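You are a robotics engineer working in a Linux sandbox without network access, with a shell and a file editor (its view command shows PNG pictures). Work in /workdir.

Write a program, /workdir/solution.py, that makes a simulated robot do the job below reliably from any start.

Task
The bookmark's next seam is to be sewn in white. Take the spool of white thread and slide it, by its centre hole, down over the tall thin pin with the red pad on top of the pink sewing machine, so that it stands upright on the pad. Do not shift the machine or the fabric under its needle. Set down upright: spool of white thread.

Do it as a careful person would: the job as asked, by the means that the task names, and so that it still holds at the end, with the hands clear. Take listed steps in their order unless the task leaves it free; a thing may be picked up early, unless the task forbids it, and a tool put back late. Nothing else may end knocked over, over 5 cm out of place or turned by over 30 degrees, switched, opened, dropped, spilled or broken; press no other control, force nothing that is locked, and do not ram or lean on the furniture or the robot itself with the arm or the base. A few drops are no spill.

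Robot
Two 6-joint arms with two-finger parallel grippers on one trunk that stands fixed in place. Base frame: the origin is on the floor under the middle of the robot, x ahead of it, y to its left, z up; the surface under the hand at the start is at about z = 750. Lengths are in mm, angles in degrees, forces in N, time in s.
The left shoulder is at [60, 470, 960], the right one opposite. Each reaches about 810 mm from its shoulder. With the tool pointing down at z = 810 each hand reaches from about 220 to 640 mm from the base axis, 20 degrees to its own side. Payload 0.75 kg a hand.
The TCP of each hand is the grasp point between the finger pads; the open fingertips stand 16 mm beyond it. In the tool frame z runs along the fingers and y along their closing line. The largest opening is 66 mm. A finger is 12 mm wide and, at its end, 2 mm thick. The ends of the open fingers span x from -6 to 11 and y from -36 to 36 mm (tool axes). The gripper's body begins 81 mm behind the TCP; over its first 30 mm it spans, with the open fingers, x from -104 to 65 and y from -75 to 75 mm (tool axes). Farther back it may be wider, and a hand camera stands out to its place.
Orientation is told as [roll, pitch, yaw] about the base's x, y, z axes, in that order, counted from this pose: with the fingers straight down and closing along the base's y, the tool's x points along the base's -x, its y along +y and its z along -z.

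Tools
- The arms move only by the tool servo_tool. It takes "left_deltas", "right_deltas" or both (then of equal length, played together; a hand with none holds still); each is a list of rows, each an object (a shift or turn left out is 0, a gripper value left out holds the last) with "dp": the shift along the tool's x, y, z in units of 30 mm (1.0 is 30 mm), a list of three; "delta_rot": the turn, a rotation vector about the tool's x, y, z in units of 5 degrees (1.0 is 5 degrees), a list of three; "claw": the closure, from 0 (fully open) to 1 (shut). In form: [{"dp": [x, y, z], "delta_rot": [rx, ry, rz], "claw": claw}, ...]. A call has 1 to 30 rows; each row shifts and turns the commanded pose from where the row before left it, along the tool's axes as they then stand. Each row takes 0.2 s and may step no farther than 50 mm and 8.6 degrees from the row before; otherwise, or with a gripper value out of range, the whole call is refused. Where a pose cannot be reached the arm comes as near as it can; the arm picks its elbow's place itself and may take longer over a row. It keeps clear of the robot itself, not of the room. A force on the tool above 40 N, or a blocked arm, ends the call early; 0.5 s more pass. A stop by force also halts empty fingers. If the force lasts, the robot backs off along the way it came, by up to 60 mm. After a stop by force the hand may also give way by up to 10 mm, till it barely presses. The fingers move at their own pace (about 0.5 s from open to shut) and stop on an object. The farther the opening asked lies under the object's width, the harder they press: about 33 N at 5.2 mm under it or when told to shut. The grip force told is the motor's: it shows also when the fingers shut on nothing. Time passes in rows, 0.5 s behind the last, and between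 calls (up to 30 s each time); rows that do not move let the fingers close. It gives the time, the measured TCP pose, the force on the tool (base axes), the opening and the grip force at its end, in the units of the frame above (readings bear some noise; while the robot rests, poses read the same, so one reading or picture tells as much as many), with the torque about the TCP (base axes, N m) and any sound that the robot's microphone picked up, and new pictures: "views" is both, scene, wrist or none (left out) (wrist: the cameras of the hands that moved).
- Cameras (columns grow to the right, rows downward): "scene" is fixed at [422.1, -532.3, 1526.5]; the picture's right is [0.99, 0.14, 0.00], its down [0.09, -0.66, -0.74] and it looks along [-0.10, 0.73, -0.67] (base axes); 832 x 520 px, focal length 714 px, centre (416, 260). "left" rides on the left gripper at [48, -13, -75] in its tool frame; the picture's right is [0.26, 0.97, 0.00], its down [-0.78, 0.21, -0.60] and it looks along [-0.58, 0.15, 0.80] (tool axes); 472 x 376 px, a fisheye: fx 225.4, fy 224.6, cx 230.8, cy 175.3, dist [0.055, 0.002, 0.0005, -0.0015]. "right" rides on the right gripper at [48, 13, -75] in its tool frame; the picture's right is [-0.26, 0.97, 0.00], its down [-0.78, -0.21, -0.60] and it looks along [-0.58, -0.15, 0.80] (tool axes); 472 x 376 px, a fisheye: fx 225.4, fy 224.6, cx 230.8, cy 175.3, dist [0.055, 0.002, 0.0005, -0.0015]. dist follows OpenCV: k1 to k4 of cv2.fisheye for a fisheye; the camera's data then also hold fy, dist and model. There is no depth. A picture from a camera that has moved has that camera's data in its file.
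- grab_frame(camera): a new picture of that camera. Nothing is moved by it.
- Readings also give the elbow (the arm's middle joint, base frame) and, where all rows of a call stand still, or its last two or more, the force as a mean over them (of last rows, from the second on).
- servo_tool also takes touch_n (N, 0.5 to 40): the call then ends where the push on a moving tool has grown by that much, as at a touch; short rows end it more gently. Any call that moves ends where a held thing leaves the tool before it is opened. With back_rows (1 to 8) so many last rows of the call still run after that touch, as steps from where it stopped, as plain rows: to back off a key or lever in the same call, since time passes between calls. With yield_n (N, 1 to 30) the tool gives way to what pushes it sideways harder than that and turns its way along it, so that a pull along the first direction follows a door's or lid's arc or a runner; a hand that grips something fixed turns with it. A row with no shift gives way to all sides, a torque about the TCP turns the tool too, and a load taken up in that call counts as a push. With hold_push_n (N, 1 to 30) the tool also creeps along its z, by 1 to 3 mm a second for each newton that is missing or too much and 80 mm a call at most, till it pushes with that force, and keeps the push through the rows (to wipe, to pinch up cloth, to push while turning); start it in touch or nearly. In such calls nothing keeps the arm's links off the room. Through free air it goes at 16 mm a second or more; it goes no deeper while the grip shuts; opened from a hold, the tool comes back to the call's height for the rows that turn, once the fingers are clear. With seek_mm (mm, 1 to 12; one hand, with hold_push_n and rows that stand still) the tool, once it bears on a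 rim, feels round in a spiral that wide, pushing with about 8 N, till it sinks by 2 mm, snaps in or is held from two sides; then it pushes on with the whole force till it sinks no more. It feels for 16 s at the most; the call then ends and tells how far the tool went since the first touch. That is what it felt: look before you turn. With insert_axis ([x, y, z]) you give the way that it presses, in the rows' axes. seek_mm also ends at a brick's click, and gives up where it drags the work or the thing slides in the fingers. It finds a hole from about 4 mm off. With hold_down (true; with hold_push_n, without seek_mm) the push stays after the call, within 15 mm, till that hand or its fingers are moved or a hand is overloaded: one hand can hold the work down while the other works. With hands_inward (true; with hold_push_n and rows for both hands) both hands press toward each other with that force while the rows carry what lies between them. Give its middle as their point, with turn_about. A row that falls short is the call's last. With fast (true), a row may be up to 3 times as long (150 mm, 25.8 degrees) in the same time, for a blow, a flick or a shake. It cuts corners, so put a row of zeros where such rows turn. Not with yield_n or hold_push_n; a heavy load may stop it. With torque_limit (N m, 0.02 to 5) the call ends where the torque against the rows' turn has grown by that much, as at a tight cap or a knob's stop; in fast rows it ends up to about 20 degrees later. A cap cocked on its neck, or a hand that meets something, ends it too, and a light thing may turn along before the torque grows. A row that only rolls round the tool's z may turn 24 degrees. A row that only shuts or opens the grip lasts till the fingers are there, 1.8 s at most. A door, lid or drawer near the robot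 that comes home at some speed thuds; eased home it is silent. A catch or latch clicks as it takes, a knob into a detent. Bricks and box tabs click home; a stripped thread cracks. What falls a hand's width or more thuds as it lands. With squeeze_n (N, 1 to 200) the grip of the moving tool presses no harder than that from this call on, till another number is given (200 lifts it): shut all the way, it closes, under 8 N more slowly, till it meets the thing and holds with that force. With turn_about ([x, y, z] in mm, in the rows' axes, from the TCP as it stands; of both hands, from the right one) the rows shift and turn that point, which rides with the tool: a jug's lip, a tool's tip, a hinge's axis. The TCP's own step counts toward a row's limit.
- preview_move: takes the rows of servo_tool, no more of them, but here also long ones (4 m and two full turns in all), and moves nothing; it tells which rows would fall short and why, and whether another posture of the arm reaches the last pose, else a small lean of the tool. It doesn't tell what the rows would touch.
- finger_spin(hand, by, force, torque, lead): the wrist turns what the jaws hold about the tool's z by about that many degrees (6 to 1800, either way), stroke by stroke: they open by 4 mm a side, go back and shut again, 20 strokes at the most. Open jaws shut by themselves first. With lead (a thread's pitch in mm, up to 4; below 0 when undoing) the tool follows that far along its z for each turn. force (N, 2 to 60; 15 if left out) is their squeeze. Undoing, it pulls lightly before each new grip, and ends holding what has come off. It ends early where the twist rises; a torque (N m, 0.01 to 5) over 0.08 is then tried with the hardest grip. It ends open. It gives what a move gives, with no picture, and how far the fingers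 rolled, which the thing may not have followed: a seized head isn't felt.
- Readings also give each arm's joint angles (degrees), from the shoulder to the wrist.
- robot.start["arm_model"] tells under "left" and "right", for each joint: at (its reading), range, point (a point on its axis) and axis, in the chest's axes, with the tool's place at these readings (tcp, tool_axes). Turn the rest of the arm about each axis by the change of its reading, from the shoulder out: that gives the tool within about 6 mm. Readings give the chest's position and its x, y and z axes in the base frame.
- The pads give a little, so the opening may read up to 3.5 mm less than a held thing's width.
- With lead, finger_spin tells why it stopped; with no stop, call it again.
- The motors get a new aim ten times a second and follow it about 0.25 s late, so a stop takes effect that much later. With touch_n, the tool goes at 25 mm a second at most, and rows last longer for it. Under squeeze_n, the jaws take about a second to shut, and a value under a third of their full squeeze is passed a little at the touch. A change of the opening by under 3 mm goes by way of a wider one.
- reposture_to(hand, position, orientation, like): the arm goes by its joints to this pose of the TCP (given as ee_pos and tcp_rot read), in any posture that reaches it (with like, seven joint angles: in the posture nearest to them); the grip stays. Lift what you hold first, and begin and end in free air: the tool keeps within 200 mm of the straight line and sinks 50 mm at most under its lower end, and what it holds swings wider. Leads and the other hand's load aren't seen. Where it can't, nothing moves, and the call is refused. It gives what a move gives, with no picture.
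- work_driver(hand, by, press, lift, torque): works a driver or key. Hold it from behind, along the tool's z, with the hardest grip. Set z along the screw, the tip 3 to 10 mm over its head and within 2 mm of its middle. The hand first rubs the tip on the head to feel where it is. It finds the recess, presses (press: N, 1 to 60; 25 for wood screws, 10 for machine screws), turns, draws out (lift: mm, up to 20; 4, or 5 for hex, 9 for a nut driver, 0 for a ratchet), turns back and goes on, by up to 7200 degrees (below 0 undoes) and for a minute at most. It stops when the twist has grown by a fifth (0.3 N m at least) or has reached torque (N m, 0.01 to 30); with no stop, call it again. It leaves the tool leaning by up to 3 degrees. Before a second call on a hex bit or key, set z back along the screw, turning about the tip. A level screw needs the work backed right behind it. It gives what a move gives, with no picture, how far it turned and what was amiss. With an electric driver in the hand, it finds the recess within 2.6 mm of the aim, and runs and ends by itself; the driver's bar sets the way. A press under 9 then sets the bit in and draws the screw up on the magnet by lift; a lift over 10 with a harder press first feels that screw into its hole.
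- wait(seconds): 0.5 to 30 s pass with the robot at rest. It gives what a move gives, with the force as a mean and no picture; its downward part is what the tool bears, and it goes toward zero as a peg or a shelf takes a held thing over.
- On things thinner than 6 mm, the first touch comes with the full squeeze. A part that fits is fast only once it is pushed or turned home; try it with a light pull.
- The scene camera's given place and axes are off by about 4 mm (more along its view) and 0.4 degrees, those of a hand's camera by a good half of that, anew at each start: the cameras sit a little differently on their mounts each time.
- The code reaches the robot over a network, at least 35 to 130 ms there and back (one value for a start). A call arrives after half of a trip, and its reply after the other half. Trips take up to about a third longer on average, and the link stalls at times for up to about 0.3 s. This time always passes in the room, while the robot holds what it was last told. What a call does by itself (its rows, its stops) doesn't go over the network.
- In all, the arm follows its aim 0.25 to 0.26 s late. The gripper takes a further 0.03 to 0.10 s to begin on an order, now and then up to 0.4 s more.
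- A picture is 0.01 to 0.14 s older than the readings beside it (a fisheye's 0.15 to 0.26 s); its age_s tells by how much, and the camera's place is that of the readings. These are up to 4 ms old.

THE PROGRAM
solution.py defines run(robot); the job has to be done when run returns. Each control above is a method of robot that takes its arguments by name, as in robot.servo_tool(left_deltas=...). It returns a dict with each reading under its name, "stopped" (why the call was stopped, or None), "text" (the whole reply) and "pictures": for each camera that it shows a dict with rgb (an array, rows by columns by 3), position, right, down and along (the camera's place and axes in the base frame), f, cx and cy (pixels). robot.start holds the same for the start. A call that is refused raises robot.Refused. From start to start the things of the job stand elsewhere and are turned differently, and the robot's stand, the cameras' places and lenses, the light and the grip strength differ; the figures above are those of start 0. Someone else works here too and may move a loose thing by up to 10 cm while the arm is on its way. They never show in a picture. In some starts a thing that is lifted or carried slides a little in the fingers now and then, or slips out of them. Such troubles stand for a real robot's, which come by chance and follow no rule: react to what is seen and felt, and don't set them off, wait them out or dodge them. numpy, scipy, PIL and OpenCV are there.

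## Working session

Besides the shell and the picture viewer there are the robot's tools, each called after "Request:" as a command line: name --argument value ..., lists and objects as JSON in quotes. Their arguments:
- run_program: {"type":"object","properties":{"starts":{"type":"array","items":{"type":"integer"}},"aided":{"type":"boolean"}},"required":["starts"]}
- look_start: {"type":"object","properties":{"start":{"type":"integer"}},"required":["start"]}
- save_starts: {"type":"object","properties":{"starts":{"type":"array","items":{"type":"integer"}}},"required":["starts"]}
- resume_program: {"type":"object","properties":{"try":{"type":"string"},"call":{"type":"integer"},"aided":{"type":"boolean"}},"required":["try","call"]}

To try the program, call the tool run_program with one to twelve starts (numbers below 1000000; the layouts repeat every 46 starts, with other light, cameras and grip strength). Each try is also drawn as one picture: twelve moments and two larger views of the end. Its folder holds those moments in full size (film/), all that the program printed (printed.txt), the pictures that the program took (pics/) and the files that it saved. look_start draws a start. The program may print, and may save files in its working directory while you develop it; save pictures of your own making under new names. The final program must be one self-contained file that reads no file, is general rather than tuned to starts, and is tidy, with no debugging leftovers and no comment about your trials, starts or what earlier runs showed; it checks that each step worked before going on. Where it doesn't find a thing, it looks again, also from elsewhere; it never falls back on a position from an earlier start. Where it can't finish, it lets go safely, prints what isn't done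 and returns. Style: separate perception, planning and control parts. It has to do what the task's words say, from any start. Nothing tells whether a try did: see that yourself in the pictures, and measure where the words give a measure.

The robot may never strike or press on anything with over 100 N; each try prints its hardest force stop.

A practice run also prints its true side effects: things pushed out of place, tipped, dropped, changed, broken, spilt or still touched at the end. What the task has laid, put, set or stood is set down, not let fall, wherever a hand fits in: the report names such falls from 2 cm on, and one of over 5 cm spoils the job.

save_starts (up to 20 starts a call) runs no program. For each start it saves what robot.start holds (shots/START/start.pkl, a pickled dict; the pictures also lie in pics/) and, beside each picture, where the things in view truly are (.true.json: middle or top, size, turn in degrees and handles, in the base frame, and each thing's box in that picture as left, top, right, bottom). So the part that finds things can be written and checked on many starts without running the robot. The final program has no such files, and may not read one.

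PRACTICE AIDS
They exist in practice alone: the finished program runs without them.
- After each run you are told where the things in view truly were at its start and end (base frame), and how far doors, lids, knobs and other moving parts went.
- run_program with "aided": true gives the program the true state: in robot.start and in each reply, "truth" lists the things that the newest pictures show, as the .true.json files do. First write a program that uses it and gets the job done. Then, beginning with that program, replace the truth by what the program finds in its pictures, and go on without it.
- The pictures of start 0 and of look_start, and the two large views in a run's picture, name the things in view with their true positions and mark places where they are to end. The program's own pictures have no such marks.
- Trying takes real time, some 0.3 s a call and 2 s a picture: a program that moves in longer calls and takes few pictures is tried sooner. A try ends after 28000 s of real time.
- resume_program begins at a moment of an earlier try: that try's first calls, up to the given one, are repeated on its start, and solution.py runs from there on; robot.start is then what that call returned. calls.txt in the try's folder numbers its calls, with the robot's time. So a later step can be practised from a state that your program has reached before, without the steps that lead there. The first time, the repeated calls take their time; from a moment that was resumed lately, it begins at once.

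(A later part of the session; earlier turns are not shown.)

Request:
run_program --starts '[1012,1013,1014,1015,1016,1017,1018,1019,1020,1021,1022,1023]'

```text
start 1012: the program ran to its end; ended at 112 s after 107 calls; force stops 0; side effects: none; picture: runs/023_start1012/film.png
truly, at the start (base frame, mm): spool of white thread middle [372.0, -13.0, 771.0], turned -79.0 degrees; spool pin top [522.0, 10.0, 969.0], turned -90.0 degrees; sewing light button middle [485.0, -42.0, 930.0], slid to -0.0 (shut 0.0, open 2.0); spindle cap middle [467.0, 1.0, 925.0], turned -90.0 degrees; thread tension knob middle [466.0, 50.0, 924.0], turned to 135.0 degrees (shut 0.0, open 270.0); top thread bobbin middle [475.0, 1.0, 924.0], turned -90.0 degrees; bobbin winder spindle middle [522.0, -32.0, 974.0], turned to -0.0 degrees (shut 0.0, open 360.0); speed switch middle [478.0, -51.0, 905.0], slid to 0.0 (shut 0.0, open 10.0); handwheel middle [516.0, -93.0, 908.0], turned to -0.0 degrees (shut 0.0, open 360.0); start and stop button middle [471.0, -50.0, 854.0], slid to -0.0 (shut 0.0, open 2.0); needle bar middle [520.0, 79.0, 854.0], slid to 0.1 (shut 0.0, open 15.0); sewing machine middle [514.0, 29.0, 879.0], turned -90.0 degrees; bobbin cover middle [485.0, 80.0, 802.0], slid to 0.0 (shut 0.0, open 34.0); presser foot lever middle [558.0, 77.0, 859.0], turned to -0.0 degrees (shut 0.0, open 75.0); presser foot middle [525.0, 79.0, 820.0], slid to 0.5 (shut 0.0, open 7.0); dotted fabric piece middle [511.0, 114.0, 802.0], its own corners [[467.0, 155.0, 795.0], [467.0, 73.0, 804.0], [555.0, 73.0, 804.0], [555.0, 154.0, 790.0]], 96% lying open
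truly, at the end (base frame, mm): spool of white thread middle [522.0, 10.0, 990.0], turned -67.0 degrees; spool pin top [522.0, 10.0, 969.0], turned -90.0 degrees; thread take-up lever middle [488.0, 67.0, 942.0], turned to 0.1 degrees (shut 0.0, open 60.0); thread tension knob middle [466.0, 50.0, 924.0], turned to 135.0 degrees (shut 0.0, open 270.0); spindle cap middle [467.0, 1.0, 925.0], turned -90.0 degrees; handwheel middle [516.0, -93.0, 908.0], turned to 0.0 degrees (shut 0.0, open 360.0); top thread bobbin middle [475.0, 1.0, 924.0], turned -90.0 degrees; sewing light button middle [485.0, -42.0, 930.0], slid to -0.0 (shut 0.0, open 2.0); speed switch middle [478.0, -51.0, 905.0], slid to 0.0 (shut 0.0, open 10.0); bobbin winder spindle middle [522.0, -32.0, 974.0], turned to 0.0 degrees (shut 0.0, open 360.0); needle bar middle [520.0, 79.0, 854.0], slid to 0.0 (shut 0.0, open 15.0); checked cotton middle [545.0, -475.0, 764.0], its own corners [[462.0, -372.0, 768.0], [459.0, -566.0, 763.0], [616.0, -573.0, 763.0], [619.0, -379.0, 764.0]], 100% lying open; lint brush middle [441.0, -166.0, 754.0], turned -82.0 degrees; wool pressing mat middle [540.0, -470.0, 756.0], turned -90.0 degrees; start and stop button middle [471.0, -50.0, 854.0], slid to -0.0 (shut 0.0, open 2.0); bobbin cover middle [484.0, 79.0, 802.0], slid to 0.0 (shut 0.0, open 34.0)
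truly, parts that move: sewing light button slides from 0 (shut) to 2 (open) mm: -0 at the start, -0 to -0 on the way, -0 at the end; thread tension knob turns from 0 (shut) to 270 (open) degrees: 135 at the start, 135 to 135 on the way, 135 at the end; bobbin winder spindle turns from 0 (shut) to 360 (open) degrees: -0 at the start, -0 to -0 on the way, 0 at the end; speed switch slides from 0 (shut) to 10 (open) mm: 0 at the start, 0 to 0 on the way, 0 at the end; handwheel turns from 0 (shut) to 360 (open) degrees: -0 at the start, -0 to -0 on the way, 0 at the end; start and stop button slides from 0 (shut) to 2 (open) mm: -0 at the start, -0 to -0 on the way, -0 at the end; needle bar slides from 0 (shut) to 15 (open) mm: 0.1 at the start, -0.1 to 0.6 on the way, 0 at the end; bobbin cover slides from 0 (shut) to 34 (open) mm: 0 at the start, 0 to 0 on the way, 0 at the end
Done: the spool of white thread stands on the pad, over the pin.

start 1013: the program ran to its end; ended at 118 s after 100 calls; force stops 0; side effects: none; picture: runs/023_start1013/film.png
truly, at the start (base frame, mm): spool of white thread middle [264.0, -126.0, 771.0], turned 179.0 degrees; spool pin top [522.0, 60.0, 969.0], turned -90.0 degrees; thread tension knob middle [466.0, 100.0, 924.0], turned to 135.0 degrees (shut 0.0, open 270.0); spindle cap middle [467.0, 51.0, 925.0], turned -90.0 degrees; top thread bobbin middle [475.0, 51.0, 924.0], turned -90.0 degrees; sewing light button middle [485.0, 8.0, 930.0], slid to -0.0 (shut 0.0, open 2.0); bobbin winder spindle middle [522.0, 18.0, 974.0], turned to -0.0 degrees (shut 0.0, open 360.0); handwheel middle [516.0, -43.0, 908.0], turned to -0.0 degrees (shut 0.0, open 360.0); start and stop button middle [471.0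, 0.0, 854.0], slid to -0.0 (shut 0.0, open 2.0); sewing machine middle [514.0, 79.0, 879.0], turned -90.0 degrees; bobbin cover middle [484.0, 130.0, 802.0], slid to 0.0 (shut 0.0, open 34.0); lint brush middle [441.0, -116.0, 754.0], turned -82.0 degrees; presser foot lever middle [558.0, 127.0, 859.0], turned to -0.0 degrees (shut 0.0, open 75.0); presser foot middle [525.0, 129.0, 820.0], slid to 0.5 (shut 0.0, open 7.0); dotted fabric piece middle [511.0, 164.0, 802.0], its own corners [[467.0, 205.0, 795.0], [467.0, 123.0, 804.0], [555.0, 123.0, 804.0], [554.0, 204.0, 790.0]], 96% lying open; floral fabric piece middle [512.0, 165.0, 800.0], its own corners [[468.0, 204.0, 788.0], [468.0, 124.0, 803.0], [556.0, 124.0, 803.0], [556.0, 205.0, 789.0]], 98% lying open
truly, at the end (base frame, mm): spool of white thread middle [522.0, 60.0, 990.0], turned -124.0 degrees; spool pin top [522.0, 60.0, 969.0], turned -90.0 degrees; thread take-up lever middle [488.0, 117.0, 942.0], turned to 0.1 degrees (shut 0.0, open 60.0); thread tension knob middle [466.0, 100.0, 924.0], turned to 135.0 degrees (shut 0.0, open 270.0); spindle cap middle [467.0, 51.0, 925.0], turned -90.0 degrees; top thread bobbin middle [475.0, 51.0, 924.0], turned -90.0 degrees; checked cotton middle [545.0, -425.0, 764.0], its own corners [[462.0, -322.0, 768.0], [459.0, -516.0, 763.0], [616.0, -523.0, 763.0], [619.0, -329.0, 764.0]], 100% lying open; dotted fabric piece middle [511.0, 164.0, 802.0], its own corners [[467.0, 205.0, 794.0], [467.0, 123.0, 804.0], [555.0, 123.0, 804.0], [554.0, 204.0, 790.0]], 98% lying open; wool pressing mat middle [540.0, -420.0, 756.0], turned -90.0 degrees; floral fabric piece middle [512.0, 165.0, 800.0], its own corners [[468.0, 204.0, 788.0], [468.0, 124.0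, 803.0], [556.0, 124.0, 803.0], [556.0, 205.0, 788.0]], 98% lying open; presser foot lever middle [558.0, 128.0, 859.0], turned to -0.0 degrees (shut 0.0, open 75.0); bobbin winder spindle middle [522.0, 18.0, 974.0], turned to 0.0 degrees (shut 0.0, open 360.0); bobbin cover middle [484.0, 130.0, 802.0], slid to 0.0 (shut 0.0, open 34.0); handwheel middle [516.0, -43.0, 908.0], turned to 0.0 degrees (shut 0.0, open 360.0); presser foot middle [525.0, 129.0, 820.0], slid to 0.5 (shut 0.0, open 7.0); sewing light button middle [485.0, 8.0, 930.0], slid to -0.0 (shut 0.0, open 2.0)
truly, parts that move: thread tension knob turns from 0 (shut) to 270 (open) degrees: 135 at the start, 135 to 135 on the way, 135 at the end; sewing light button slides from 0 (shut) to 2 (open) mm: -0 at the start, -0 to -0 on the way, -0 at the end; bobbin winder spindle turns from 0 (shut) to 360 (open) degrees: -0 at the start, -0 to -0 on the way, 0 at the end; handwheel turns from 0 (shut) to 360 (open) degrees: -0 at the start, -0 to -0 on the way, 0 at the end; start and stop button slides from 0 (shut) to 2 (open) mm: -0 at the start, -0 to -0 on the way, -0 at the end; bobbin cover slides from 0 (shut) to 34 (open) mm: 0 at the start, 0 to 0 on the way, 0 at the end; presser foot lever turns from 0 (shut) to 75 (open) degrees: -0 at the start, -0 to -0 on the way, -0 at the end; presser foot slides from 0 (shut) to 7 (open) mm: 0.5 at the start, 0.5 to 0.6 on the way, 0.5 at the end
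Done: the spool of white thread stands on the pad, over the pin.

start 1014: the program ran to its end; ended at 129 s after 111 calls; force stops 0; side effects: none; picture: runs/023_start1014/film.png
truly, at the start (base frame, mm): spool of white thread middle [375.0, -41.0, 771.0], turned 116.0 degrees; spool pin top [522.0, 60.0, 969.0], turned -90.0 degrees; thread tension knob middle [466.0, 100.0, 924.0], turned to 135.0 degrees (shut 0.0, open 270.0); spindle cap middle [467.0, 51.0, 925.0], turned -90.0 degrees; top thread bobbin middle [475.0, 51.0, 924.0], turned -90.0 degrees; sewing light button middle [485.0, 8.0, 930.0], slid to -0.0 (shut 0.0, open 2.0); bobbin winder spindle middle [522.0, 18.0, 974.0], turned to -0.0 degrees (shut 0.0, open 360.0); handwheel middle [516.0, -43.0, 908.0], turned to -0.0 degrees (shut 0.0, open 360.0); start and stop button middle [471.0, 0.0, 854.0], slid to -0.0 (shut 0.0, open 2.0); sewing machine middle [514.0, 79.0, 879.0], turned -90.0 degrees; bobbin cover middle [484.0, 130.0, 802.0], slid to 0.0 (shut 0.0, open 34.0); presser foot lever middle [558.0, 127.0, 859.0], turned to -0.0 degrees (shut 0.0, open 75.0); presser foot middle [525.0, 129.0, 820.0], slid to 0.5 (shut 0.0, open 7.0); dotted fabric piece middle [511.0, 164.0, 802.0], its own corners [[467.0, 205.0, 795.0], [467.0, 123.0, 804.0], [555.0, 123.0, 804.0], [554.0, 204.0, 790.0]], 96% lying open; lint brush middle [441.0, -116.0, 754.0], turned -82.0 degrees
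truly, at the end (base frame, mm): spool of white thread middle [523.0, 60.0, 990.0], turned 153.0 degrees; spool pin top [522.0, 60.0, 969.0], turned -90.0 degrees; thread take-up lever middle [488.0, 117.0, 942.0], turned to 0.1 degrees (shut 0.0, open 60.0); thread tension knob middle [466.0, 100.0, 924.0], turned to 135.0 degrees (shut 0.0, open 270.0); spindle cap middle [467.0, 51.0, 925.0], turned -90.0 degrees; top thread bobbin middle [475.0, 51.0, 924.0], turned -90.0 degrees; dotted fabric piece middle [511.0, 164.0, 802.0], its own corners [[467.0, 205.0, 794.0], [467.0, 123.0, 804.0], [555.0, 123.0, 804.0], [554.0, 204.0, 790.0]], 99% lying open; floral fabric piece middle [512.0, 165.0, 800.0], its own corners [[468.0, 204.0, 788.0], [468.0, 124.0, 803.0], [556.0, 124.0, 803.0], [556.0, 204.0, 788.0]], 98% lying open; presser foot lever middle [558.0, 128.0, 859.0], turned to -0.0 degrees (shut 0.0, open 75.0); checked cotton middle [545.0, -425.0, 764.0], its own corners [[462.0, -322.0, 768.0], [459.0, -516.0, 763.0], [616.0, -523.0, 763.0], [619.0, -329.0, 764.0]], 100% lying open; wool pressing mat middle [540.0, -420.0, 756.0], turned -90.0 degrees; bobbin winder spindle middle [522.0, 18.0, 974.0], turned to 0.0 degrees (shut 0.0, open 360.0); bobbin cover middle [484.0, 130.0, 802.0], slid to 0.0 (shut 0.0, open 34.0); presser foot middle [525.0, 129.0, 820.0], slid to 0.5 (shut 0.0, open 7.0); handwheel middle [516.0, -43.0, 908.0], turned to 0.0 degrees (shut 0.0, open 360.0); sewing light button middle [485.0, 8.0, 930.0], slid to -0.0 (shut 0.0, open 2.0)
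truly, parts that move: thread tension knob turns from 0 (shut) to 270 (open) degrees: 135 at the start, 135 to 135 on the way, 135 at the end; sewing light button slides from 0 (shut) to 2 (open) mm: -0 at the start, -0 to -0 on the way, -0 at the end; bobbin winder spindle turns from 0 (shut) to 360 (open) degrees: -0 at the start, -0 to -0 on the way, 0 at the end; handwheel turns from 0 (shut) to 360 (open) degrees: -0 at the start, -0 to -0 on the way, 0 at the end; start and stop button slides from 0 (shut) to 2 (open) mm: -0 at the start, -0 to -0 on the way, -0 at the end; bobbin cover slides from 0 (shut) to 34 (open) mm: 0 at the start, 0 to 0 on the way, 0 at the end; presser foot lever turns from 0 (shut) to 75 (open) degrees: -0 at the start, -0 to -0 on the way, -0 at the end; presser foot slides from 0 (shut) to 7 (open) mm: 0.5 at the start, 0.4 to 0.6 on the way, 0.5 at the end
Trying again: the spool is no longer where it was
Done: the spool of white thread stands on the pad, over the pin.

start 1015: the program ran to its end; ended at 242 s after 202 calls; force stops 0; side effects: none; picture: runs/023_start1015/film.png
truly, at the start (base frame, mm): spool of white thread middle [438.0, -116.0, 771.0], turned 120.0 degrees; spool pin top [572.0, 60.0, 969.0], turned -90.0 degrees; thread tension knob middle [516.0, 100.0, 924.0], turned to 135.0 degrees (shut 0.0, open 270.0); spindle cap middle [517.0, 51.0, 925.0], turned -90.0 degrees; top thread bobbin middle [525.0, 51.0, 924.0], turned -90.0 degrees; sewing light button middle [535.0, 8.0, 930.0], slid to -0.0 (shut 0.0, open 2.0); bobbin winder spindle middle [572.0, 18.0, 974.0], turned to -0.0 degrees (shut 0.0, open 360.0); speed switch middle [528.0, -1.0, 905.0], slid to 0.0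 (shut 0.0, open 10.0); handwheel middle [566.0, -43.0, 908.0], turned to -0.0 degrees (shut 0.0, open 360.0); start and stop button middle [521.0, 0.0, 854.0], slid to -0.0 (shut 0.0, open 2.0); sewing machine middle [564.0, 79.0, 879.0], turned -90.0 degrees; bobbin cover middle [535.0, 130.0, 802.0], slid to 0.0 (shut 0.0, open 34.0); lint brush middle [491.0, -116.0, 754.0], turned -82.0 degrees; presser foot middle [575.0, 129.0, 820.0], slid to 0.5 (shut 0.0, open 7.0); presser foot lever middle [608.0, 127.0, 859.0], turned to -0.0 degrees (shut 0.0, open 75.0); dotted fabric piece middle [561.0, 164.0, 802.0], its own corners [[517.0, 205.0, 795.0], [517.0, 123.0, 804.0], [605.0, 123.0, 804.0], [605.0, 204.0, 790.0]], 96% lying open
truly, at the end (base frame, mm): spool of white thread middle [577.0, 62.0, 990.0], turned 104.0 degrees; spool pin top [577.0, 62.0, 969.0], turned -93.0 degrees; thread take-up lever middle [546.0, 121.0, 942.0], turned to 0.1 degrees (shut 0.0, open 60.0); thread tension knob middle [523.0, 104.0, 924.0], turned to 135.0 degrees (shut 0.0, open 270.0); spindle cap middle [521.0, 55.0, 925.0], turned -93.0 degrees; top thread bobbin middle [530.0, 55.0, 924.0], turned -93.0 degrees
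truly, parts that move: thread tension knob turns from 0 (shut) to 270 (open) degrees: 135 at the start, 135 to 135 on the way, 135 at the end; sewing light button slides from 0 (shut) to 2 (open) mm: -0 at the start, -0 to -0 on the way, -0 at the end; bobbin winder spindle turns from 0 (shut) to 360 (open) degrees: -0 at the start, -0 to -0 on the way, 0 at the end; speed switch slides from 0 (shut) to 10 (open) mm: 0 at the start, 0 to 0 on the way, 0 at the end; handwheel turns from 0 (shut) to 360 (open) degrees: -0 at the start, -0 to -0 on the way, 0 at the end; start and stop button slides from 0 (shut) to 2 (open) mm: -0 at the start, -0 to -0 on the way, -0 at the end; bobbin cover slides from 0 (shut) to 34 (open) mm: 0 at the start, 0 to 0 on the way, 0 at the end; presser foot slides from 0 (shut) to 7 (open) mm: 0.5 at the start, 0.5 to 0.6 on the way, 0.5 at the end
Trying again: the spool is no longer where it was
Done: the spool of white thread stands on the pad, over the pin.

start 1016: the program ran to its end; ended at 244 s after 194 calls; force stops 0; side effects: none; picture: runs/023_start1016/film.png
truly, at the start (base frame, mm): spool of white thread middle [332.0, -18.0, 771.0], turned 74.0 degrees; spool pin top [472.0, 10.0, 969.0], turned -90.0 degrees; thread tension knob middle [416.0, 50.0, 924.0], turned to 135.0 degrees (shut 0.0, open 270.0); sewing light button middle [435.0, -42.0, 930.0], slid to -0.0 (shut 0.0, open 2.0); spindle cap middle [417.0, 1.0, 925.0], turned -90.0 degrees; bobbin winder spindle middle [472.0, -32.0, 974.0], turned to -0.0 degrees (shut 0.0, open 360.0); top thread bobbin middle [425.0, 1.0, 924.0], turned -90.0 degrees; speed switch middle [428.0, -51.0, 905.0], slid to 0.0 (shut 0.0, open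 10.0); handwheel middle [466.0, -93.0, 908.0], turned to -0.0 degrees (shut 0.0, open 360.0); start and stop button middle [421.0, -50.0, 854.0], slid to -0.0 (shut 0.0, open 2.0); sewing machine middle [464.0, 29.0, 879.0], turned -90.0 degrees; presser foot lever middle [508.0, 77.0, 859.0], turned to -0.0 degrees (shut 0.0, open 75.0); bobbin cover middle [435.0, 80.0, 802.0], slid to 0.0 (shut 0.0, open 34.0); presser foot middle [475.0, 79.0, 820.0], slid to 0.5 (shut 0.0, open 7.0); dotted fabric piece middle [461.0, 114.0, 802.0], its own corners [[417.0, 155.0, 795.0], [417.0, 73.0, 804.0], [505.0, 73.0, 804.0], [505.0, 154.0, 790.0]], 96% lying open; floral fabric piece middle [462.0, 115.0, 800.0], its own corners [[418.0, 154.0, 788.0], [418.0, 74.0, 803.0], [506.0, 74.0, 803.0], [506.0, 154.0, 789.0]], 98% lying open
truly, at the end (base frame, mm): spool of white thread middle [473.0, 10.0, 990.0], turned 51.0 degrees; spool pin top [472.0, 10.0, 969.0], turned -90.0 degrees; thread take-up lever middle [438.0, 67.0, 942.0], turned to 0.1 degrees (shut 0.0, open 60.0); handwheel middle [466.0, -93.0, 908.0], turned to -0.0 degrees (shut 0.0, open 360.0); thread tension knob middle [416.0, 50.0, 924.0], turned to 135.0 degrees (shut 0.0, open 270.0); sewing light button middle [435.0, -42.0, 930.0], slid to -0.0 (shut 0.0, open 2.0); bobbin winder spindle middle [472.0, -32.0, 974.0], turned to -0.0 degrees (shut 0.0, open 360.0); speed switch middle [428.0, -51.0, 905.0], slid to 0.0 (shut 0.0, open 10.0); checked cotton middle [495.0, -475.0, 764.0], its own corners [[412.0, -372.0, 768.0], [409.0, -566.0, 763.0], [566.0, -573.0, 763.0], [569.0, -379.0, 764.0]], 100% lying open; wool pressing mat middle [490.0, -470.0, 756.0], turned -90.0 degrees; lint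 brush middle [391.0, -166.0, 754.0], turned -82.0 degrees; pin dish middle [530.0, 380.0, 756.0], turned -90.0 degrees; start and stop button middle [421.0, -50.0, 854.0], slid to -0.0 (shut 0.0, open 2.0); spindle cap middle [417.0, 1.0, 925.0], turned -90.0 degrees; top thread bobbin middle [425.0, 1.0, 924.0], turned -90.0 degrees; dotted fabric piece middle [461.0, 114.0, 802.0], its own corners [[417.0, 155.0, 794.0], [417.0, 73.0, 804.0], [505.0, 73.0, 804.0], [504.0, 154.0, 790.0]], 97% lying open
truly, parts that move: thread tension knob turns from 0 (shut) to 270 (open) degrees: 135 at the start, 135 to 135 on the way, 135 at the end; sewing light button slides from 0 (shut) to 2 (open) mm: -0 at the start, -0 to -0 on the way, -0 at the end; bobbin winder spindle turns from 0 (shut) to 360 (open) degrees: -0 at the start, -0 to -0 on the way, -0 at the end; speed switch slides from 0 (shut) to 10 (open) mm: 0 at the start, 0 to 0 on the way, 0 at the end; handwheel turns from 0 (shut) to 360 (open) degrees: -0 at the start, -0 to -0 on the way, -0 at the end; start and stop button slides from 0 (shut) to 2 (open) mm: -0 at the start, -0 to -0 on the way, -0 at the end; presser foot lever turns from 0 (shut) to 75 (open) degrees: -0 at the start, -0 to -0 on the way, -0 at the end; bobbin cover slides from 0 (shut) to 34 (open) mm: 0 at the start, 0 to 0 on the way, 0 at the end
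Trying again: the spool is no longer where it was
Trying again: the spool has slid in the fingers
Done: the spool of white thread stands on the pad, over the pin.

start 1017: the program ran to its end; ended at 355 s after 347 calls; force stops 0; side effects: none; picture: runs/023_start1017/film.png
truly, at the start (base frame, mm): spool of white thread middle [392.0, -92.0, 771.0], turned 54.0 degrees; spool pin top [522.0, 10.0, 969.0], turned -90.0 degrees; thread tension knob middle [466.0, 50.0, 924.0], turned to 135.0 degrees (shut 0.0, open 270.0); spindle cap middle [467.0, 1.0, 925.0], turned -90.0 degrees; top thread bobbin middle [475.0, 1.0, 924.0], turned -90.0 degrees; bobbin winder spindle middle [522.0, -32.0, 974.0], turned to -0.0 degrees (shut 0.0, open 360.0); handwheel middle [516.0, -93.0, 908.0], turned to -0.0 degrees (shut 0.0, open 360.0); bobbin cover middle [484.0, 80.0, 802.0], slid to 0.0 (shut 0.0, open 34.0); lint brush middle [441.0, -166.0, 754.0], turned -82.0 degrees; sewing machine middle [514.0, 29.0, 879.0], turned -90.0 degrees; presser foot lever middle [558.0, 77.0, 859.0], turned to -0.0 degrees (shut 0.0, open 75.0); presser foot middle [525.0, 79.0, 820.0], slid to 0.5 (shut 0.0, open 7.0); dotted fabric piece middle [511.0, 114.0, 802.0], its own corners [[467.0, 155.0, 795.0], [467.0, 73.0, 804.0], [555.0, 73.0, 804.0], [554.0, 154.0, 790.0]], 96% lying open; floral fabric piece middle [512.0, 115.0, 800.0], its own corners [[468.0, 154.0, 788.0], [468.0, 74.0, 803.0], [556.0, 74.0, 803.0], [556.0, 155.0, 789.0]], 98% lying open
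truly, at the end (base frame, mm): spool of white thread middle [523.0, 11.0, 990.0], turned 63.0 degrees; spool pin top [524.0, 11.0, 969.0], turned -89.0 degrees; thread take-up lever middle [489.0, 67.0, 942.0], turned to 0.2 degrees (shut 0.0, open 60.0); handwheel middle [519.0, -92.0, 908.0], turned to 0.0 degrees (shut 0.0, open 360.0); thread tension knob middle [467.0, 49.0, 924.0], turned to 135.0 degrees (shut 0.0, open 270.0); sewing light button middle [487.0, -42.0, 930.0], slid to -0.0 (shut 0.0, open 2.0); speed switch middle [481.0, -51.0, 905.0], slid to 0.0 (shut 0.0, open 10.0); bobbin winder spindle middle [525.0, -31.0, 974.0], turned to 0.0 degrees (shut 0.0, open 360.0); checked cotton middle [545.0, -475.0, 764.0], its own corners [[462.0, -372.0, 768.0], [459.0, -566.0, 763.0], [616.0, -573.0, 763.0], [619.0, -379.0, 764.0]], 100% lying open; wool pressing mat middle [540.0, -470.0, 756.0], turned -90.0 degrees; lint brush middle [441.0, -166.0, 754.0], turned -82.0 degrees; pin dish middle [580.0, 380.0, 756.0], turned -90.0 degrees; start and stop button middle [474.0, -50.0, 854.0], slid to -0.0 (shut 0.0, open 2.0); spindle cap middle [469.0, 0.0, 925.0], turned -89.0 degrees
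truly, parts that move: thread tension knob turns from 0 (shut) to 270 (open) degrees: 135 at the start, 135 to 135 on the way, 135 at the end; bobbin winder spindle turns from 0 (shut) to 360 (open) degrees: -0 at the start, -0 to -0 on the way, 0 at the end; handwheel turns from 0 (shut) to 360 (open) degrees: -0 at the start, -0 to -0 on the way, 0 at the end; bobbin cover slides from 0 (shut) to 34 (open) mm: 0 at the start, 0 to 0 on the way, 0 at the end; presser foot lever turns from 0 (shut) to 75 (open) degrees: -0 at the start, -0 to -0 on the way, -0 at the end; presser foot slides from 0 (shut) to 7 (open) mm: 0.5 at the start, 0.5 to 0.6 on the way, 0.5 at the end; speed switch slides from 0 (shut) to 10 (open) mm: 0 at the start, 0 to 0 on the way, 0 at the end; sewing light button slides from 0 (shut) to 2 (open) mm: -0 at the start, -0 to -0 on the way, -0 at the end
Done: the spool of white thread stands on the pad, over the pin.

start 1018: the program ran to its end; ended at 112 s after 102 calls; force stops 0; side effects: none; picture: runs/023_start1018/film.png
truly, at the start (base frame, mm): spool of white thread middle [335.0, -17.0, 771.0], turned -21.0 degrees; spool pin top [472.0, 60.0, 969.0], turned -90.0 degrees; thread tension knob middle [416.0, 100.0, 924.0], turned to 135.0 degrees (shut 0.0, open 270.0); spindle cap middle [417.0, 51.0, 925.0], turned -90.0 degrees; top thread bobbin middle [425.0, 51.0, 924.0], turned -90.0 degrees; bobbin winder spindle middle [472.0, 18.0, 974.0], turned to -0.0 degrees (shut 0.0, open 360.0); sewing light button middle [435.0, 8.0, 930.0], slid to -0.0 (shut 0.0, open 2.0); speed switch middle [428.0, -1.0, 905.0], slid to 0.0 (shut 0.0, open 10.0); handwheel middle [466.0, -43.0, 908.0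], turned to -0.0 degrees (shut 0.0, open 360.0); start and stop button middle [421.0, 0.0, 854.0], slid to -0.0 (shut 0.0, open 2.0); needle bar middle [470.0, 129.0, 854.0], slid to 0.1 (shut 0.0, open 15.0); sewing machine middle [464.0, 79.0, 879.0], turned -90.0 degrees; presser foot lever middle [508.0, 127.0, 859.0], turned to -0.0 degrees (shut 0.0, open 75.0); bobbin cover middle [435.0, 130.0, 802.0], slid to 0.0 (shut 0.0, open 34.0); presser foot middle [475.0, 129.0, 820.0], slid to 0.5 (shut 0.0, open 7.0); dotted fabric piece middle [461.0, 164.0, 802.0], its own corners [[417.0, 205.0, 795.0], [417.0, 123.0, 804.0], [505.0, 123.0, 804.0], [505.0, 204.0, 790.0]], 96% lying open
truly, at the end (base frame, mm): spool of white thread middle [472.0, 60.0, 990.0], turned -7.0 degrees; spool pin top [472.0, 60.0, 969.0], turned -90.0 degrees; thread take-up lever middle [438.0, 117.0, 942.0], turned to 0.2 degrees (shut 0.0, open 60.0); thread tension knob middle [416.0, 100.0, 924.0], turned to 135.0 degrees (shut 0.0, open 270.0); spindle cap middle [417.0, 51.0, 925.0], turned -90.0 degrees; top thread bobbin middle [425.0, 51.0, 924.0], turned -90.0 degrees; checked cotton middle [495.0, -425.0, 764.0], its own corners [[412.0, -322.0, 768.0], [409.0, -516.0, 763.0], [566.0, -523.0, 763.0], [569.0, -329.0, 764.0]], 100% lying open; wool pressing mat middle [490.0, -420.0, 756.0], turned -90.0 degrees; bobbin winder spindle middle [472.0, 18.0, 974.0], turned to -0.0 degrees (shut 0.0, open 360.0); handwheel middle [466.0, -43.0, 908.0], turned to -0.0 degrees (shut 0.0, open 360.0); sewing light button middle [435.0, 8.0, 930.0], slid to -0.0 (shut 0.0, open 2.0); needle bar middle [470.0, 129.0, 854.0], slid to 0.1 (shut 0.0, open 15.0); speed switch middle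 [428.0, -1.0, 905.0], slid to 0.0 (shut 0.0, open 10.0); bobbin cover middle [435.0, 130.0, 802.0], slid to 0.0 (shut 0.0, open 34.0); dotted fabric piece middle [461.0, 164.0, 802.0], its own corners [[417.0, 205.0, 794.0], [417.0, 123.0, 804.0], [505.0, 123.0, 804.0], [505.0, 204.0, 790.0]], 97% lying open; floral fabric piece middle [462.0, 165.0, 800.0], its own corners [[418.0, 204.0, 788.0], [418.0, 124.0, 803.0], [506.0, 124.0, 803.0], [506.0, 204.0, 788.0]], 98% lying open
truly, parts that move: thread tension knob turns from 0 (shut) to 270 (open) degrees: 135 at the start, 135 to 135 on the way, 135 at the end; bobbin winder spindle turns from 0 (shut) to 360 (open) degrees: -0 at the start, -0 to -0 on the way, -0 at the end; sewing light button slides from 0 (shut) to 2 (open) mm: -0 at the start, -0 to -0 on the way, -0 at the end; speed switch slides from 0 (shut) to 10 (open) mm: 0 at the start, 0 to 0 on the way, 0 at the end; handwheel turns from 0 (shut) to 360 (open) degrees: -0 at the start, -0 to -0 on the way, -0 at the end; start and stop button slides from 0 (shut) to 2 (open) mm: -0 at the start, -0 to -0 on the way, -0 at the end; needle bar slides from 0 (shut) to 15 (open) mm: 0.1 at the start, -0.1 to 0.6 on the way, 0.1 at the end; presser foot lever turns from 0 (shut) to 75 (open) degrees: -0 at the start, -0 to -0 on the way, -0 at the end
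Done: the spool of white thread stands on the pad, over the pin.

start 1019: the program ran to its end; ended at 103 s after 99 calls; force stops 0; side effects: none; picture: runs/023_start1019/film.png
truly, at the start (base frame, mm): spool of white thread middle [394.0, -201.0, 771.0], turned 166.0 degrees; spool pin top [522.0, 10.0, 969.0], turned -90.0 degrees; thread tension knob middle [466.0, 50.0, 924.0], turned to 135.0 degrees (shut 0.0, open 270.0); spindle cap middle [467.0, 1.0, 925.0], turned -90.0 degrees; top thread bobbin middle [475.0, 1.0, 924.0], turned -90.0 degrees; bobbin winder spindle middle [522.0, -32.0, 974.0], turned to -0.0 degrees (shut 0.0, open 360.0); handwheel middle [516.0, -93.0, 908.0], turned to -0.0 degrees (shut 0.0, open 360.0); sewing machine middle [514.0, 29.0, 879.0], turned -90.0 degrees; bobbin cover middle [485.0, 80.0, 802.0], slid to 0.0 (shut 0.0, open 34.0); presser foot middle [525.0, 79.0, 820.0], slid to 0.5 (shut 0.0, open 7.0); dotted fabric piece middle [511.0, 114.0, 802.0], its own corners [[467.0, 155.0, 795.0], [467.0, 73.0, 804.0], [555.0, 73.0, 804.0], [555.0, 154.0, 790.0]], 96% lying open; lint brush middle [441.0, -166.0, 754.0], turned -82.0 degrees
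truly, at the end (base frame, mm): spool of white thread middle [522.0, 10.0, 990.0], turned 170.0 degrees; spool pin top [522.0, 10.0, 969.0], turned -90.0 degrees; thread take-up lever middle [488.0, 67.0, 942.0], turned to 0.2 degrees (shut 0.0, open 60.0); handwheel middle [516.0, -93.0, 908.0], turned to 0.0 degrees (shut 0.0, open 360.0); thread tension knob middle [466.0, 50.0, 924.0], turned to 135.0 degrees (shut 0.0, open 270.0); sewing light button middle [485.0, -42.0, 930.0], slid to -0.0 (shut 0.0, open 2.0); speed switch middle [478.0, -51.0, 905.0], slid to 0.0 (shut 0.0, open 10.0); bobbin winder spindle middle [522.0, -32.0, 974.0], turned to 0.0 degrees (shut 0.0, open 360.0); checked cotton middle [545.0, -475.0, 764.0], its own corners [[462.0, -372.0, 768.0], [459.0, -566.0, 763.0], [616.0, -573.0, 763.0], [619.0, -379.0, 764.0]], 100% lying open; wool pressing mat middle [540.0, -470.0, 756.0], turned -90.0 degrees; lint brush middle [441.0, -166.0, 754.0], turned -82.0 degrees; start and stop button middle [471.0, -50.0, 854.0], slid to -0.0 (shut 0.0, open 2.0); needle bar middle [520.0, 79.0, 854.0], slid to 0.0 (shut 0.0, open 15.0); spindle cap middle [467.0, 1.0, 925.0], turned -90.0 degrees; pin dish middle [580.0, 380.0, 756.0], turned -90.0 degrees; top thread bobbin middle [475.0, 1.0, 924.0], turned -90.0 degrees
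truly, parts that move: thread tension knob turns from 0 (shut) to 270 (open) degrees: 135 at the start, 135 to 135 on the way, 135 at the end; bobbin winder spindle turns from 0 (shut) to 360 (open) degrees: -0 at the start, -0 to -0 on the way, 0 at the end; handwheel turns from 0 (shut) to 360 (open) degrees: -0 at the start, -0 to -0 on the way, 0 at the end; bobbin cover slides from 0 (shut) to 34 (open) mm: 0 at the start, 0 to 0 on the way, 0 at the end; presser foot slides from 0 (shut) to 7 (open) mm: 0.5 at the start, 0.5 to 0.5 on the way, 0.5 at the end; start and stop button slides from 0 (shut) to 2 (open) mm: -0 at the start, -0 to -0 on the way, -0 at the end; needle bar slides from 0 (shut) to 15 (open) mm: 0.1 at the start, -0.1 to 0.6 on the way, 0 at the end; sewing light button slides from 0 (shut) to 2 (open) mm: -0 at the start, -0 to -0 on the way, -0 at the end
Done: the spool of white thread stands on the pad, over the pin.

start 1020: the program ran to its end; ended at 117 s after 95 calls; force stops 0; side effects: none; picture: runs/023_start1020/film.png
truly, at the start (base frame, mm): spool of white thread middle [288.0, -108.0, 771.0], turned 180.0 degrees; spool pin top [472.0, 60.0, 969.0], turned -90.0 degrees; thread tension knob middle [416.0, 100.0, 924.0], turned to 135.0 degrees (shut 0.0, open 270.0); spindle cap middle [417.0, 51.0, 925.0], turned -90.0 degrees; top thread bobbin middle [425.0, 51.0, 924.0], turned -90.0 degrees; bobbin winder spindle middle [472.0, 18.0, 974.0], turned to -0.0 degrees (shut 0.0, open 360.0); sewing light button middle [435.0, 8.0, 930.0], slid to -0.0 (shut 0.0, open 2.0); handwheel middle [466.0, -43.0, 908.0], turned to -0.0 degrees (shut 0.0, open 360.0); start and stop button middle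 [421.0, 0.0, 854.0], slid to -0.0 (shut 0.0, open 2.0); sewing machine middle [464.0, 79.0, 879.0], turned -90.0 degrees; presser foot lever middle [508.0, 127.0, 859.0], turned to -0.0 degrees (shut 0.0, open 75.0); bobbin cover middle [435.0, 130.0, 802.0], slid to 0.0 (shut 0.0, open 34.0); presser foot middle [475.0, 129.0, 820.0], slid to 0.5 (shut 0.0, open 7.0); dotted fabric piece middle [461.0, 164.0, 802.0], its own corners [[417.0, 205.0, 795.0], [417.0, 123.0, 804.0], [505.0, 123.0, 804.0], [505.0, 204.0, 790.0]], 96% lying open; floral fabric piece middle [462.0, 165.0, 800.0], its own corners [[418.0, 204.0, 788.0], [418.0, 124.0, 803.0], [506.0, 124.0, 803.0], [506.0, 204.0, 789.0]], 98% lying open; lint brush middle [391.0, -116.0, 754.0], turned -82.0 degrees
truly, at the end (base frame, mm): spool of white thread middle [472.0, 59.0, 990.0], turned -150.0 degrees; spool pin top [472.0, 60.0, 969.0], turned -90.0 degrees; thread take-up lever middle [438.0, 117.0, 941.0], turned to 0.4 degrees (shut 0.0, open 60.0); thread tension knob middle [416.0, 100.0, 924.0], turned to 135.0 degrees (shut 0.0, open 270.0); spindle cap middle [417.0, 51.0, 925.0], turned -90.0 degrees; top thread bobbin middle [425.0, 51.0, 924.0], turned -90.0 degrees; checked cotton middle [495.0, -425.0, 764.0], its own corners [[412.0, -322.0, 768.0], [409.0, -516.0, 763.0], [566.0, -523.0, 763.0], [569.0, -329.0, 764.0]], 100% lying open; presser foot lever middle [508.0, 127.0, 859.0], turned to -0.0 degrees (shut 0.0, open 75.0); wool pressing mat middle [490.0, -420.0, 756.0], turned -90.0 degrees; dotted fabric piece middle [461.0, 164.0, 802.0], its own corners [[417.0, 205.0, 794.0], [417.0, 123.0, 804.0], [505.0, 123.0, 804.0], [505.0, 204.0, 789.0]], 96% lying open;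 floral fabric piece middle [462.0, 165.0, 800.0], its own corners [[418.0, 204.0, 789.0], [418.0, 124.0, 803.0], [506.0, 124.0, 803.0], [506.0, 204.0, 788.0]], 98% lying open; bobbin winder spindle middle [472.0, 18.0, 974.0], turned to -0.0 degrees (shut 0.0, open 360.0); presser foot middle [475.0, 129.0, 820.0], slid to 0.5 (shut 0.0, open 7.0); handwheel middle [466.0, -43.0, 908.0], turned to -0.0 degrees (shut 0.0, open 360.0); bobbin cover middle [435.0, 130.0, 802.0], slid to 0.0 (shut 0.0, open 34.0); sewing light button middle [435.0, 8.0, 930.0], slid to -0.0 (shut 0.0, open 2.0)
truly, parts that move: thread tension knob turns from 0 (shut) to 270 (open) degrees: 135 at the start, 135 to 135 on the way, 135 at the end; bobbin winder spindle turns from 0 (shut) to 360 (open) degrees: -0 at the start, -0 to -0 on the way, -0 at the end; sewing light button slides from 0 (shut) to 2 (open) mm: -0 at the start, -0 to -0 on the way, -0 at the end; handwheel turns from 0 (shut) to 360 (open) degrees: -0 at the start, -0 to -0 on the way, -0 at the end; start and stop button slides from 0 (shut) to 2 (open) mm: -0 at the start, -0 to -0 on the way, -0 at the end; presser foot lever turns from 0 (shut) to 75 (open) degrees: -0 at the start, -0 to -0 on the way, -0 at the end; bobbin cover slides from 0 (shut) to 34 (open) mm: 0 at the start, 0 to 0 on the way, 0 at the end; presser foot slides from 0 (shut) to 7 (open) mm: 0.5 at the start, 0.5 to 0.5 on the way, 0.5 at the end
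Done: the spool of white thread stands on the pad, over the pin.

start 1021: the program ran to its end; ended at 110 s after 98 calls; force stops 0; side effects: none; picture: runs/023_start1021/film.png
truly, at the start (base frame, mm): spool of white thread middle [317.0, -69.0, 771.0], turned 102.0 degrees; spool pin top [522.0, 60.0, 969.0], turned -90.0 degrees; thread tension knob middle [466.0, 100.0, 924.0], turned to 135.0 degrees (shut 0.0, open 270.0); spindle cap middle [467.0, 51.0, 925.0], turned -90.0 degrees; top thread bobbin middle [475.0, 51.0, 924.0], turned -90.0 degrees; sewing light button middle [485.0, 8.0, 930.0], slid to -0.0 (shut 0.0, open 2.0); speed switch middle [478.0, -1.0, 905.0], slid to 0.0 (shut 0.0, open 10.0); bobbin winder spindle middle [522.0, 18.0, 974.0], turned to -0.0 degrees (shut 0.0, open 360.0); handwheel middle [516.0, -43.0, 908.0], turned to -0.0 degrees (shut 0.0, open 360.0); start and stop button middle [471.0, 0.0, 854.0], slid to -0.0 (shut 0.0, open 2.0); sewing machine middle [514.0, 79.0, 879.0], turned -90.0 degrees; bobbin cover middle [484.0, 130.0, 802.0], slid to 0.0 (shut 0.0, open 34.0); presser foot middle [525.0, 129.0, 820.0], slid to 0.5 (shut 0.0, open 7.0); lint brush middle [441.0, -116.0, 754.0], turned -82.0 degrees; dotted fabric piece middle [511.0, 164.0, 802.0], its own corners [[467.0, 205.0, 795.0], [467.0, 123.0, 804.0], [555.0, 123.0, 804.0], [554.0, 204.0, 790.0]], 96% lying open
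truly, at the end (base frame, mm): spool of white thread middle [523.0, 60.0, 990.0], turned 123.0 degrees; spool pin top [522.0, 60.0, 969.0], turned -90.0 degrees; thread take-up lever middle [488.0, 117.0, 942.0], turned to 0.2 degrees (shut 0.0, open 60.0); thread tension knob middle [466.0, 100.0, 924.0], turned to 135.0 degrees (shut 0.0, open 270.0); spindle cap middle [467.0, 51.0, 925.0], turned -90.0 degrees; top thread bobbin middle [475.0, 51.0, 924.0], turned -90.0 degrees; dotted fabric piece middle [511.0, 164.0, 802.0], its own corners [[467.0, 205.0, 795.0], [467.0, 123.0, 804.0], [555.0, 123.0, 804.0], [554.0, 204.0, 790.0]], 97% lying open; floral fabric piece middle [512.0, 165.0, 800.0], its own corners [[468.0, 204.0, 788.0], [468.0, 124.0, 803.0], [556.0, 124.0, 803.0], [556.0, 205.0, 788.0]], 98% lying open; bobbin winder spindle middle [522.0, 18.0, 974.0], turned to -0.0 degrees (shut 0.0, open 360.0); bobbin cover middle [485.0, 130.0, 802.0], slid to 0.0 (shut 0.0, open 34.0); sewing light button middle [485.0, 8.0, 930.0], slid to -0.0 (shut 0.0, open 2.0)
truly, parts that move: thread tension knob turns from 0 (shut) to 270 (open) degrees: 135 at the start, 135 to 135 on the way, 135 at the end; sewing light button slides from 0 (shut) to 2 (open) mm: -0 at the start, -0 to -0 on the way, -0 at the end; speed switch slides from 0 (shut) to 10 (open) mm: 0 at the start, 0 to 0 on the way, 0 at the end; bobbin winder spindle turns from 0 (shut) to 360 (open) degrees: -0 at the start, -0 to -0 on the way, -0 at the end; handwheel turns from 0 (shut) to 360 (open) degrees: -0 at the start, -0 to -0 on the way, -0 at the end; start and stop button slides from 0 (shut) to 2 (open) mm: -0 at the start, -0 to -0 on the way, -0 at the end; bobbin cover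 slides from 0 (shut) to 34 (open) mm: 0 at the start, 0 to 0 on the way, 0 at the end; presser foot slides from 0 (shut) to 7 (open) mm: 0.5 at the start, 0.5 to 0.5 on the way, 0.5 at the end
Done: the spool of white thread stands on the pad, over the pin.

start 1022: the program ran to its end; ended at 116 s after 104 calls; force stops 0; side effects: none; picture: runs/023_start1022/film.png
truly, at the start (base frame, mm): spool of white thread middle [384.0, -145.0, 771.0], turned 116.0 degrees; spool pin top [572.0, 60.0, 969.0], turned -90.0 degrees; thread tension knob middle [516.0, 100.0, 924.0], turned to 135.0 degrees (shut 0.0, open 270.0); spindle cap middle [517.0, 51.0, 925.0], turned -90.0 degrees; top thread bobbin middle [525.0, 51.0, 924.0], turned -90.0 degrees; sewing light button middle [535.0, 8.0, 930.0], slid to -0.0 (shut 0.0, open 2.0); bobbin winder spindle middle [572.0, 18.0, 974.0], turned to -0.0 degrees (shut 0.0, open 360.0); start and stop button middle [521.0, 0.0, 854.0], slid to -0.0 (shut 0.0, open 2.0); handwheel middle [566.0, -43.0, 908.0], turned to -0.0 degrees (shut 0.0, open 360.0); sewing machine middle [564.0, 79.0, 879.0], turned -90.0 degrees; bobbin cover middle [534.0, 130.0, 802.0], slid to 0.0 (shut 0.0, open 34.0); presser foot middle [575.0, 129.0, 820.0], slid to 0.5 (shut 0.0, open 7.0); presser foot lever middle [608.0, 127.0, 859.0], turned to -0.0 degrees (shut 0.0, open 75.0); dotted fabric piece middle [561.0, 164.0, 802.0], its own corners [[517.0, 205.0, 795.0], [517.0, 123.0, 804.0], [605.0, 123.0, 804.0], [604.0, 204.0, 790.0]], 96% lying open; floral fabric piece middle [562.0, 165.0, 800.0], its own corners [[518.0, 204.0, 788.0], [518.0, 124.0, 803.0], [606.0, 124.0, 803.0], [606.0, 205.0,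 789.0]], 98% lying open; lint brush middle [491.0, -116.0, 754.0], turned -82.0 degrees
truly, at the end (base frame, mm): spool of white thread middle [572.0, 61.0, 990.0], turned 139.0 degrees; spool pin top [572.0, 60.0, 969.0], turned -90.0 degrees; thread take-up lever middle [538.0, 118.0, 941.0], turned to 0.3 degrees (shut 0.0, open 60.0); thread tension knob middle [516.0, 100.0, 924.0], turned to 135.0 degrees (shut 0.0, open 270.0); spindle cap middle [517.0, 51.0, 925.0], turned -90.0 degrees; top thread bobbin middle [525.0, 51.0, 924.0], turned -90.0 degrees
truly, parts that move: thread tension knob turns from 0 (shut) to 270 (open) degrees: 135 at the start, 135 to 135 on the way, 135 at the end; sewing light button slides from 0 (shut) to 2 (open) mm: -0 at the start, -0 to -0 on the way, -0 at the end; bobbin winder spindle turns from 0 (shut) to 360 (open) degrees: -0 at the start, -0 to -0 on the way, 0 at the end; start and stop button slides from 0 (shut) to 2 (open) mm: -0 at the start, -0 to -0 on the way, -0 at the end; handwheel turns from 0 (shut) to 360 (open) degrees: -0 at the start, -0 to -0 on the way, 0 at the end; bobbin cover slides from 0 (shut) to 34 (open) mm: 0 at the start, 0 to 0 on the way, 0 at the end; presser foot slides from 0 (shut) to 7 (open) mm: 0.5 at the start, 0.5 to 0.6 on the way, 0.6 at the end; presser foot lever turns from 0 (shut) to 75 (open) degrees: -0 at the start, -0 to -0 on the way, -0 at the end
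Done: the spool of white thread stands on the pad, over the pin.

start 1023: the program ran to its end; ended at 194 s after 158 calls; force stops 0; side effects: none; picture: runs/023_start1023/film.png
truly, at the start (base frame, mm): spool of white thread middle [225.0, -91.0, 771.0], turned 111.0 degrees; spool pin top [522.0, 60.0, 969.0], turned -90.0 degrees; thread tension knob middle [466.0, 100.0, 924.0], turned to 135.0 degrees (shut 0.0, open 270.0); spindle cap middle [467.0, 51.0, 925.0], turned -90.0 degrees; top thread bobbin middle [475.0, 51.0, 924.0], turned -90.0 degrees; sewing light button middle [485.0, 8.0, 930.0], slid to -0.0 (shut 0.0, open 2.0); speed switch middle [478.0, -1.0, 905.0], slid to 0.0 (shut 0.0, open 10.0); bobbin winder spindle middle [522.0, 18.0, 974.0], turned to -0.0 degrees (shut 0.0, open 360.0); handwheel middle [516.0, -43.0, 908.0], turned to -0.0 degrees (shut 0.0, open 360.0); start and stop button middle [471.0, 0.0, 854.0], slid to -0.0 (shut 0.0, open 2.0); sewing machine middle [514.0, 79.0, 879.0], turned -90.0 degrees; bobbin cover middle [485.0, 130.0, 802.0], slid to 0.0 (shut 0.0, open 34.0); presser foot lever middle [558.0, 127.0, 859.0], turned to -0.0 degrees (shut 0.0, open 75.0); lint brush middle [441.0, -116.0, 754.0], turned -82.0 degrees; presser foot middle [525.0, 129.0, 820.0], slid to 0.5 (shut 0.0, open 7.0); dotted fabric piece middle [511.0, 164.0, 802.0], its own corners [[467.0, 205.0, 795.0], [467.0, 123.0, 804.0], [555.0, 123.0, 804.0], [555.0, 204.0, 790.0]], 96% lying open
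truly, at the end (base frame, mm): spool of white thread middle [522.0, 59.0, 990.0], turned 23.0 degrees; spool pin top [522.0, 60.0, 969.0], turned -90.0 degrees; thread take-up lever middle [488.0, 117.0, 941.0], turned to 0.3 degrees (shut 0.0, open 60.0); thread tension knob middle [466.0, 100.0, 924.0], turned to 135.0 degrees (shut 0.0, open 270.0); spindle cap middle [467.0, 51.0, 925.0], turned -90.0 degrees; top thread bobbin middle [475.0, 51.0, 924.0], turned -90.0 degrees; checked cotton middle [545.0, -425.0, 764.0], its own corners [[462.0, -322.0, 768.0], [459.0, -516.0, 763.0], [616.0, -523.0, 763.0], [619.0, -329.0, 764.0]], 100% lying open; wool pressing mat middle [540.0, -420.0, 756.0], turned -90.0 degrees; dotted fabric piece middle [511.0, 164.0, 802.0], its own corners [[467.0, 205.0, 795.0], [467.0, 123.0, 804.0], [555.0, 123.0, 804.0], [555.0, 204.0, 790.0]], 96% lying open; floral fabric piece middle [512.0, 165.0, 800.0], its own corners [[468.0, 204.0, 788.0], [468.0, 124.0, 803.0], [556.0, 124.0, 803.0], [556.0, 204.0, 789.0]], 98% lying open; presser foot lever middle [558.0, 127.0, 859.0], turned to -0.0 degrees (shut 0.0, open 75.0); bobbin winder spindle middle [522.0, 18.0, 974.0], turned to 0.0 degrees (shut 0.0, open 360.0); handwheel middle [516.0, -43.0, 908.0], turned to 0.0 degrees (shut 0.0, open 360.0); bobbin cover middle [485.0, 130.0, 802.0], slid to 0.0 (shut 0.0, open 34.0); presser foot middle [525.0, 129.0, 820.0], slid to 0.5 (shut 0.0, open 7.0); sewing light button middle [485.0, 8.0, 930.0], slid to -0.0 (shut 0.0, open 2.0)
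truly, parts that move: thread tension knob turns from 0 (shut) to 270 (open) degrees: 135 at the start, 135 to 135 on the way, 135 at the end; sewing light button slides from 0 (shut) to 2 (open) mm: -0 at the start, -0 to -0 on the way, -0 at the end; speed switch slides from 0 (shut) to 10 (open) mm: 0 at the start, 0 to 0 on the way, 0 at the end; bobbin winder spindle turns from 0 (shut) to 360 (open) degrees: -0 at the start, -0 to -0 on the way, 0 at the end; handwheel turns from 0 (shut) to 360 (open) degrees: -0 at the start, -0 to -0 on the way, 0 at the end; start and stop button slides from 0 (shut) to 2 (open) mm: -0 at the start, -0 to -0 on the way, -0 at the end; bobbin cover slides from 0 (shut) to 34 (open) mm: 0 at the start, 0 to 0 on the way, 0 at the end; presser foot lever turns from 0 (shut) to 75 (open) degrees: -0 at the start, -0 to -0 on the way, -0 at the end
Done: the spool of white thread stands on the pad, over the pin.
```

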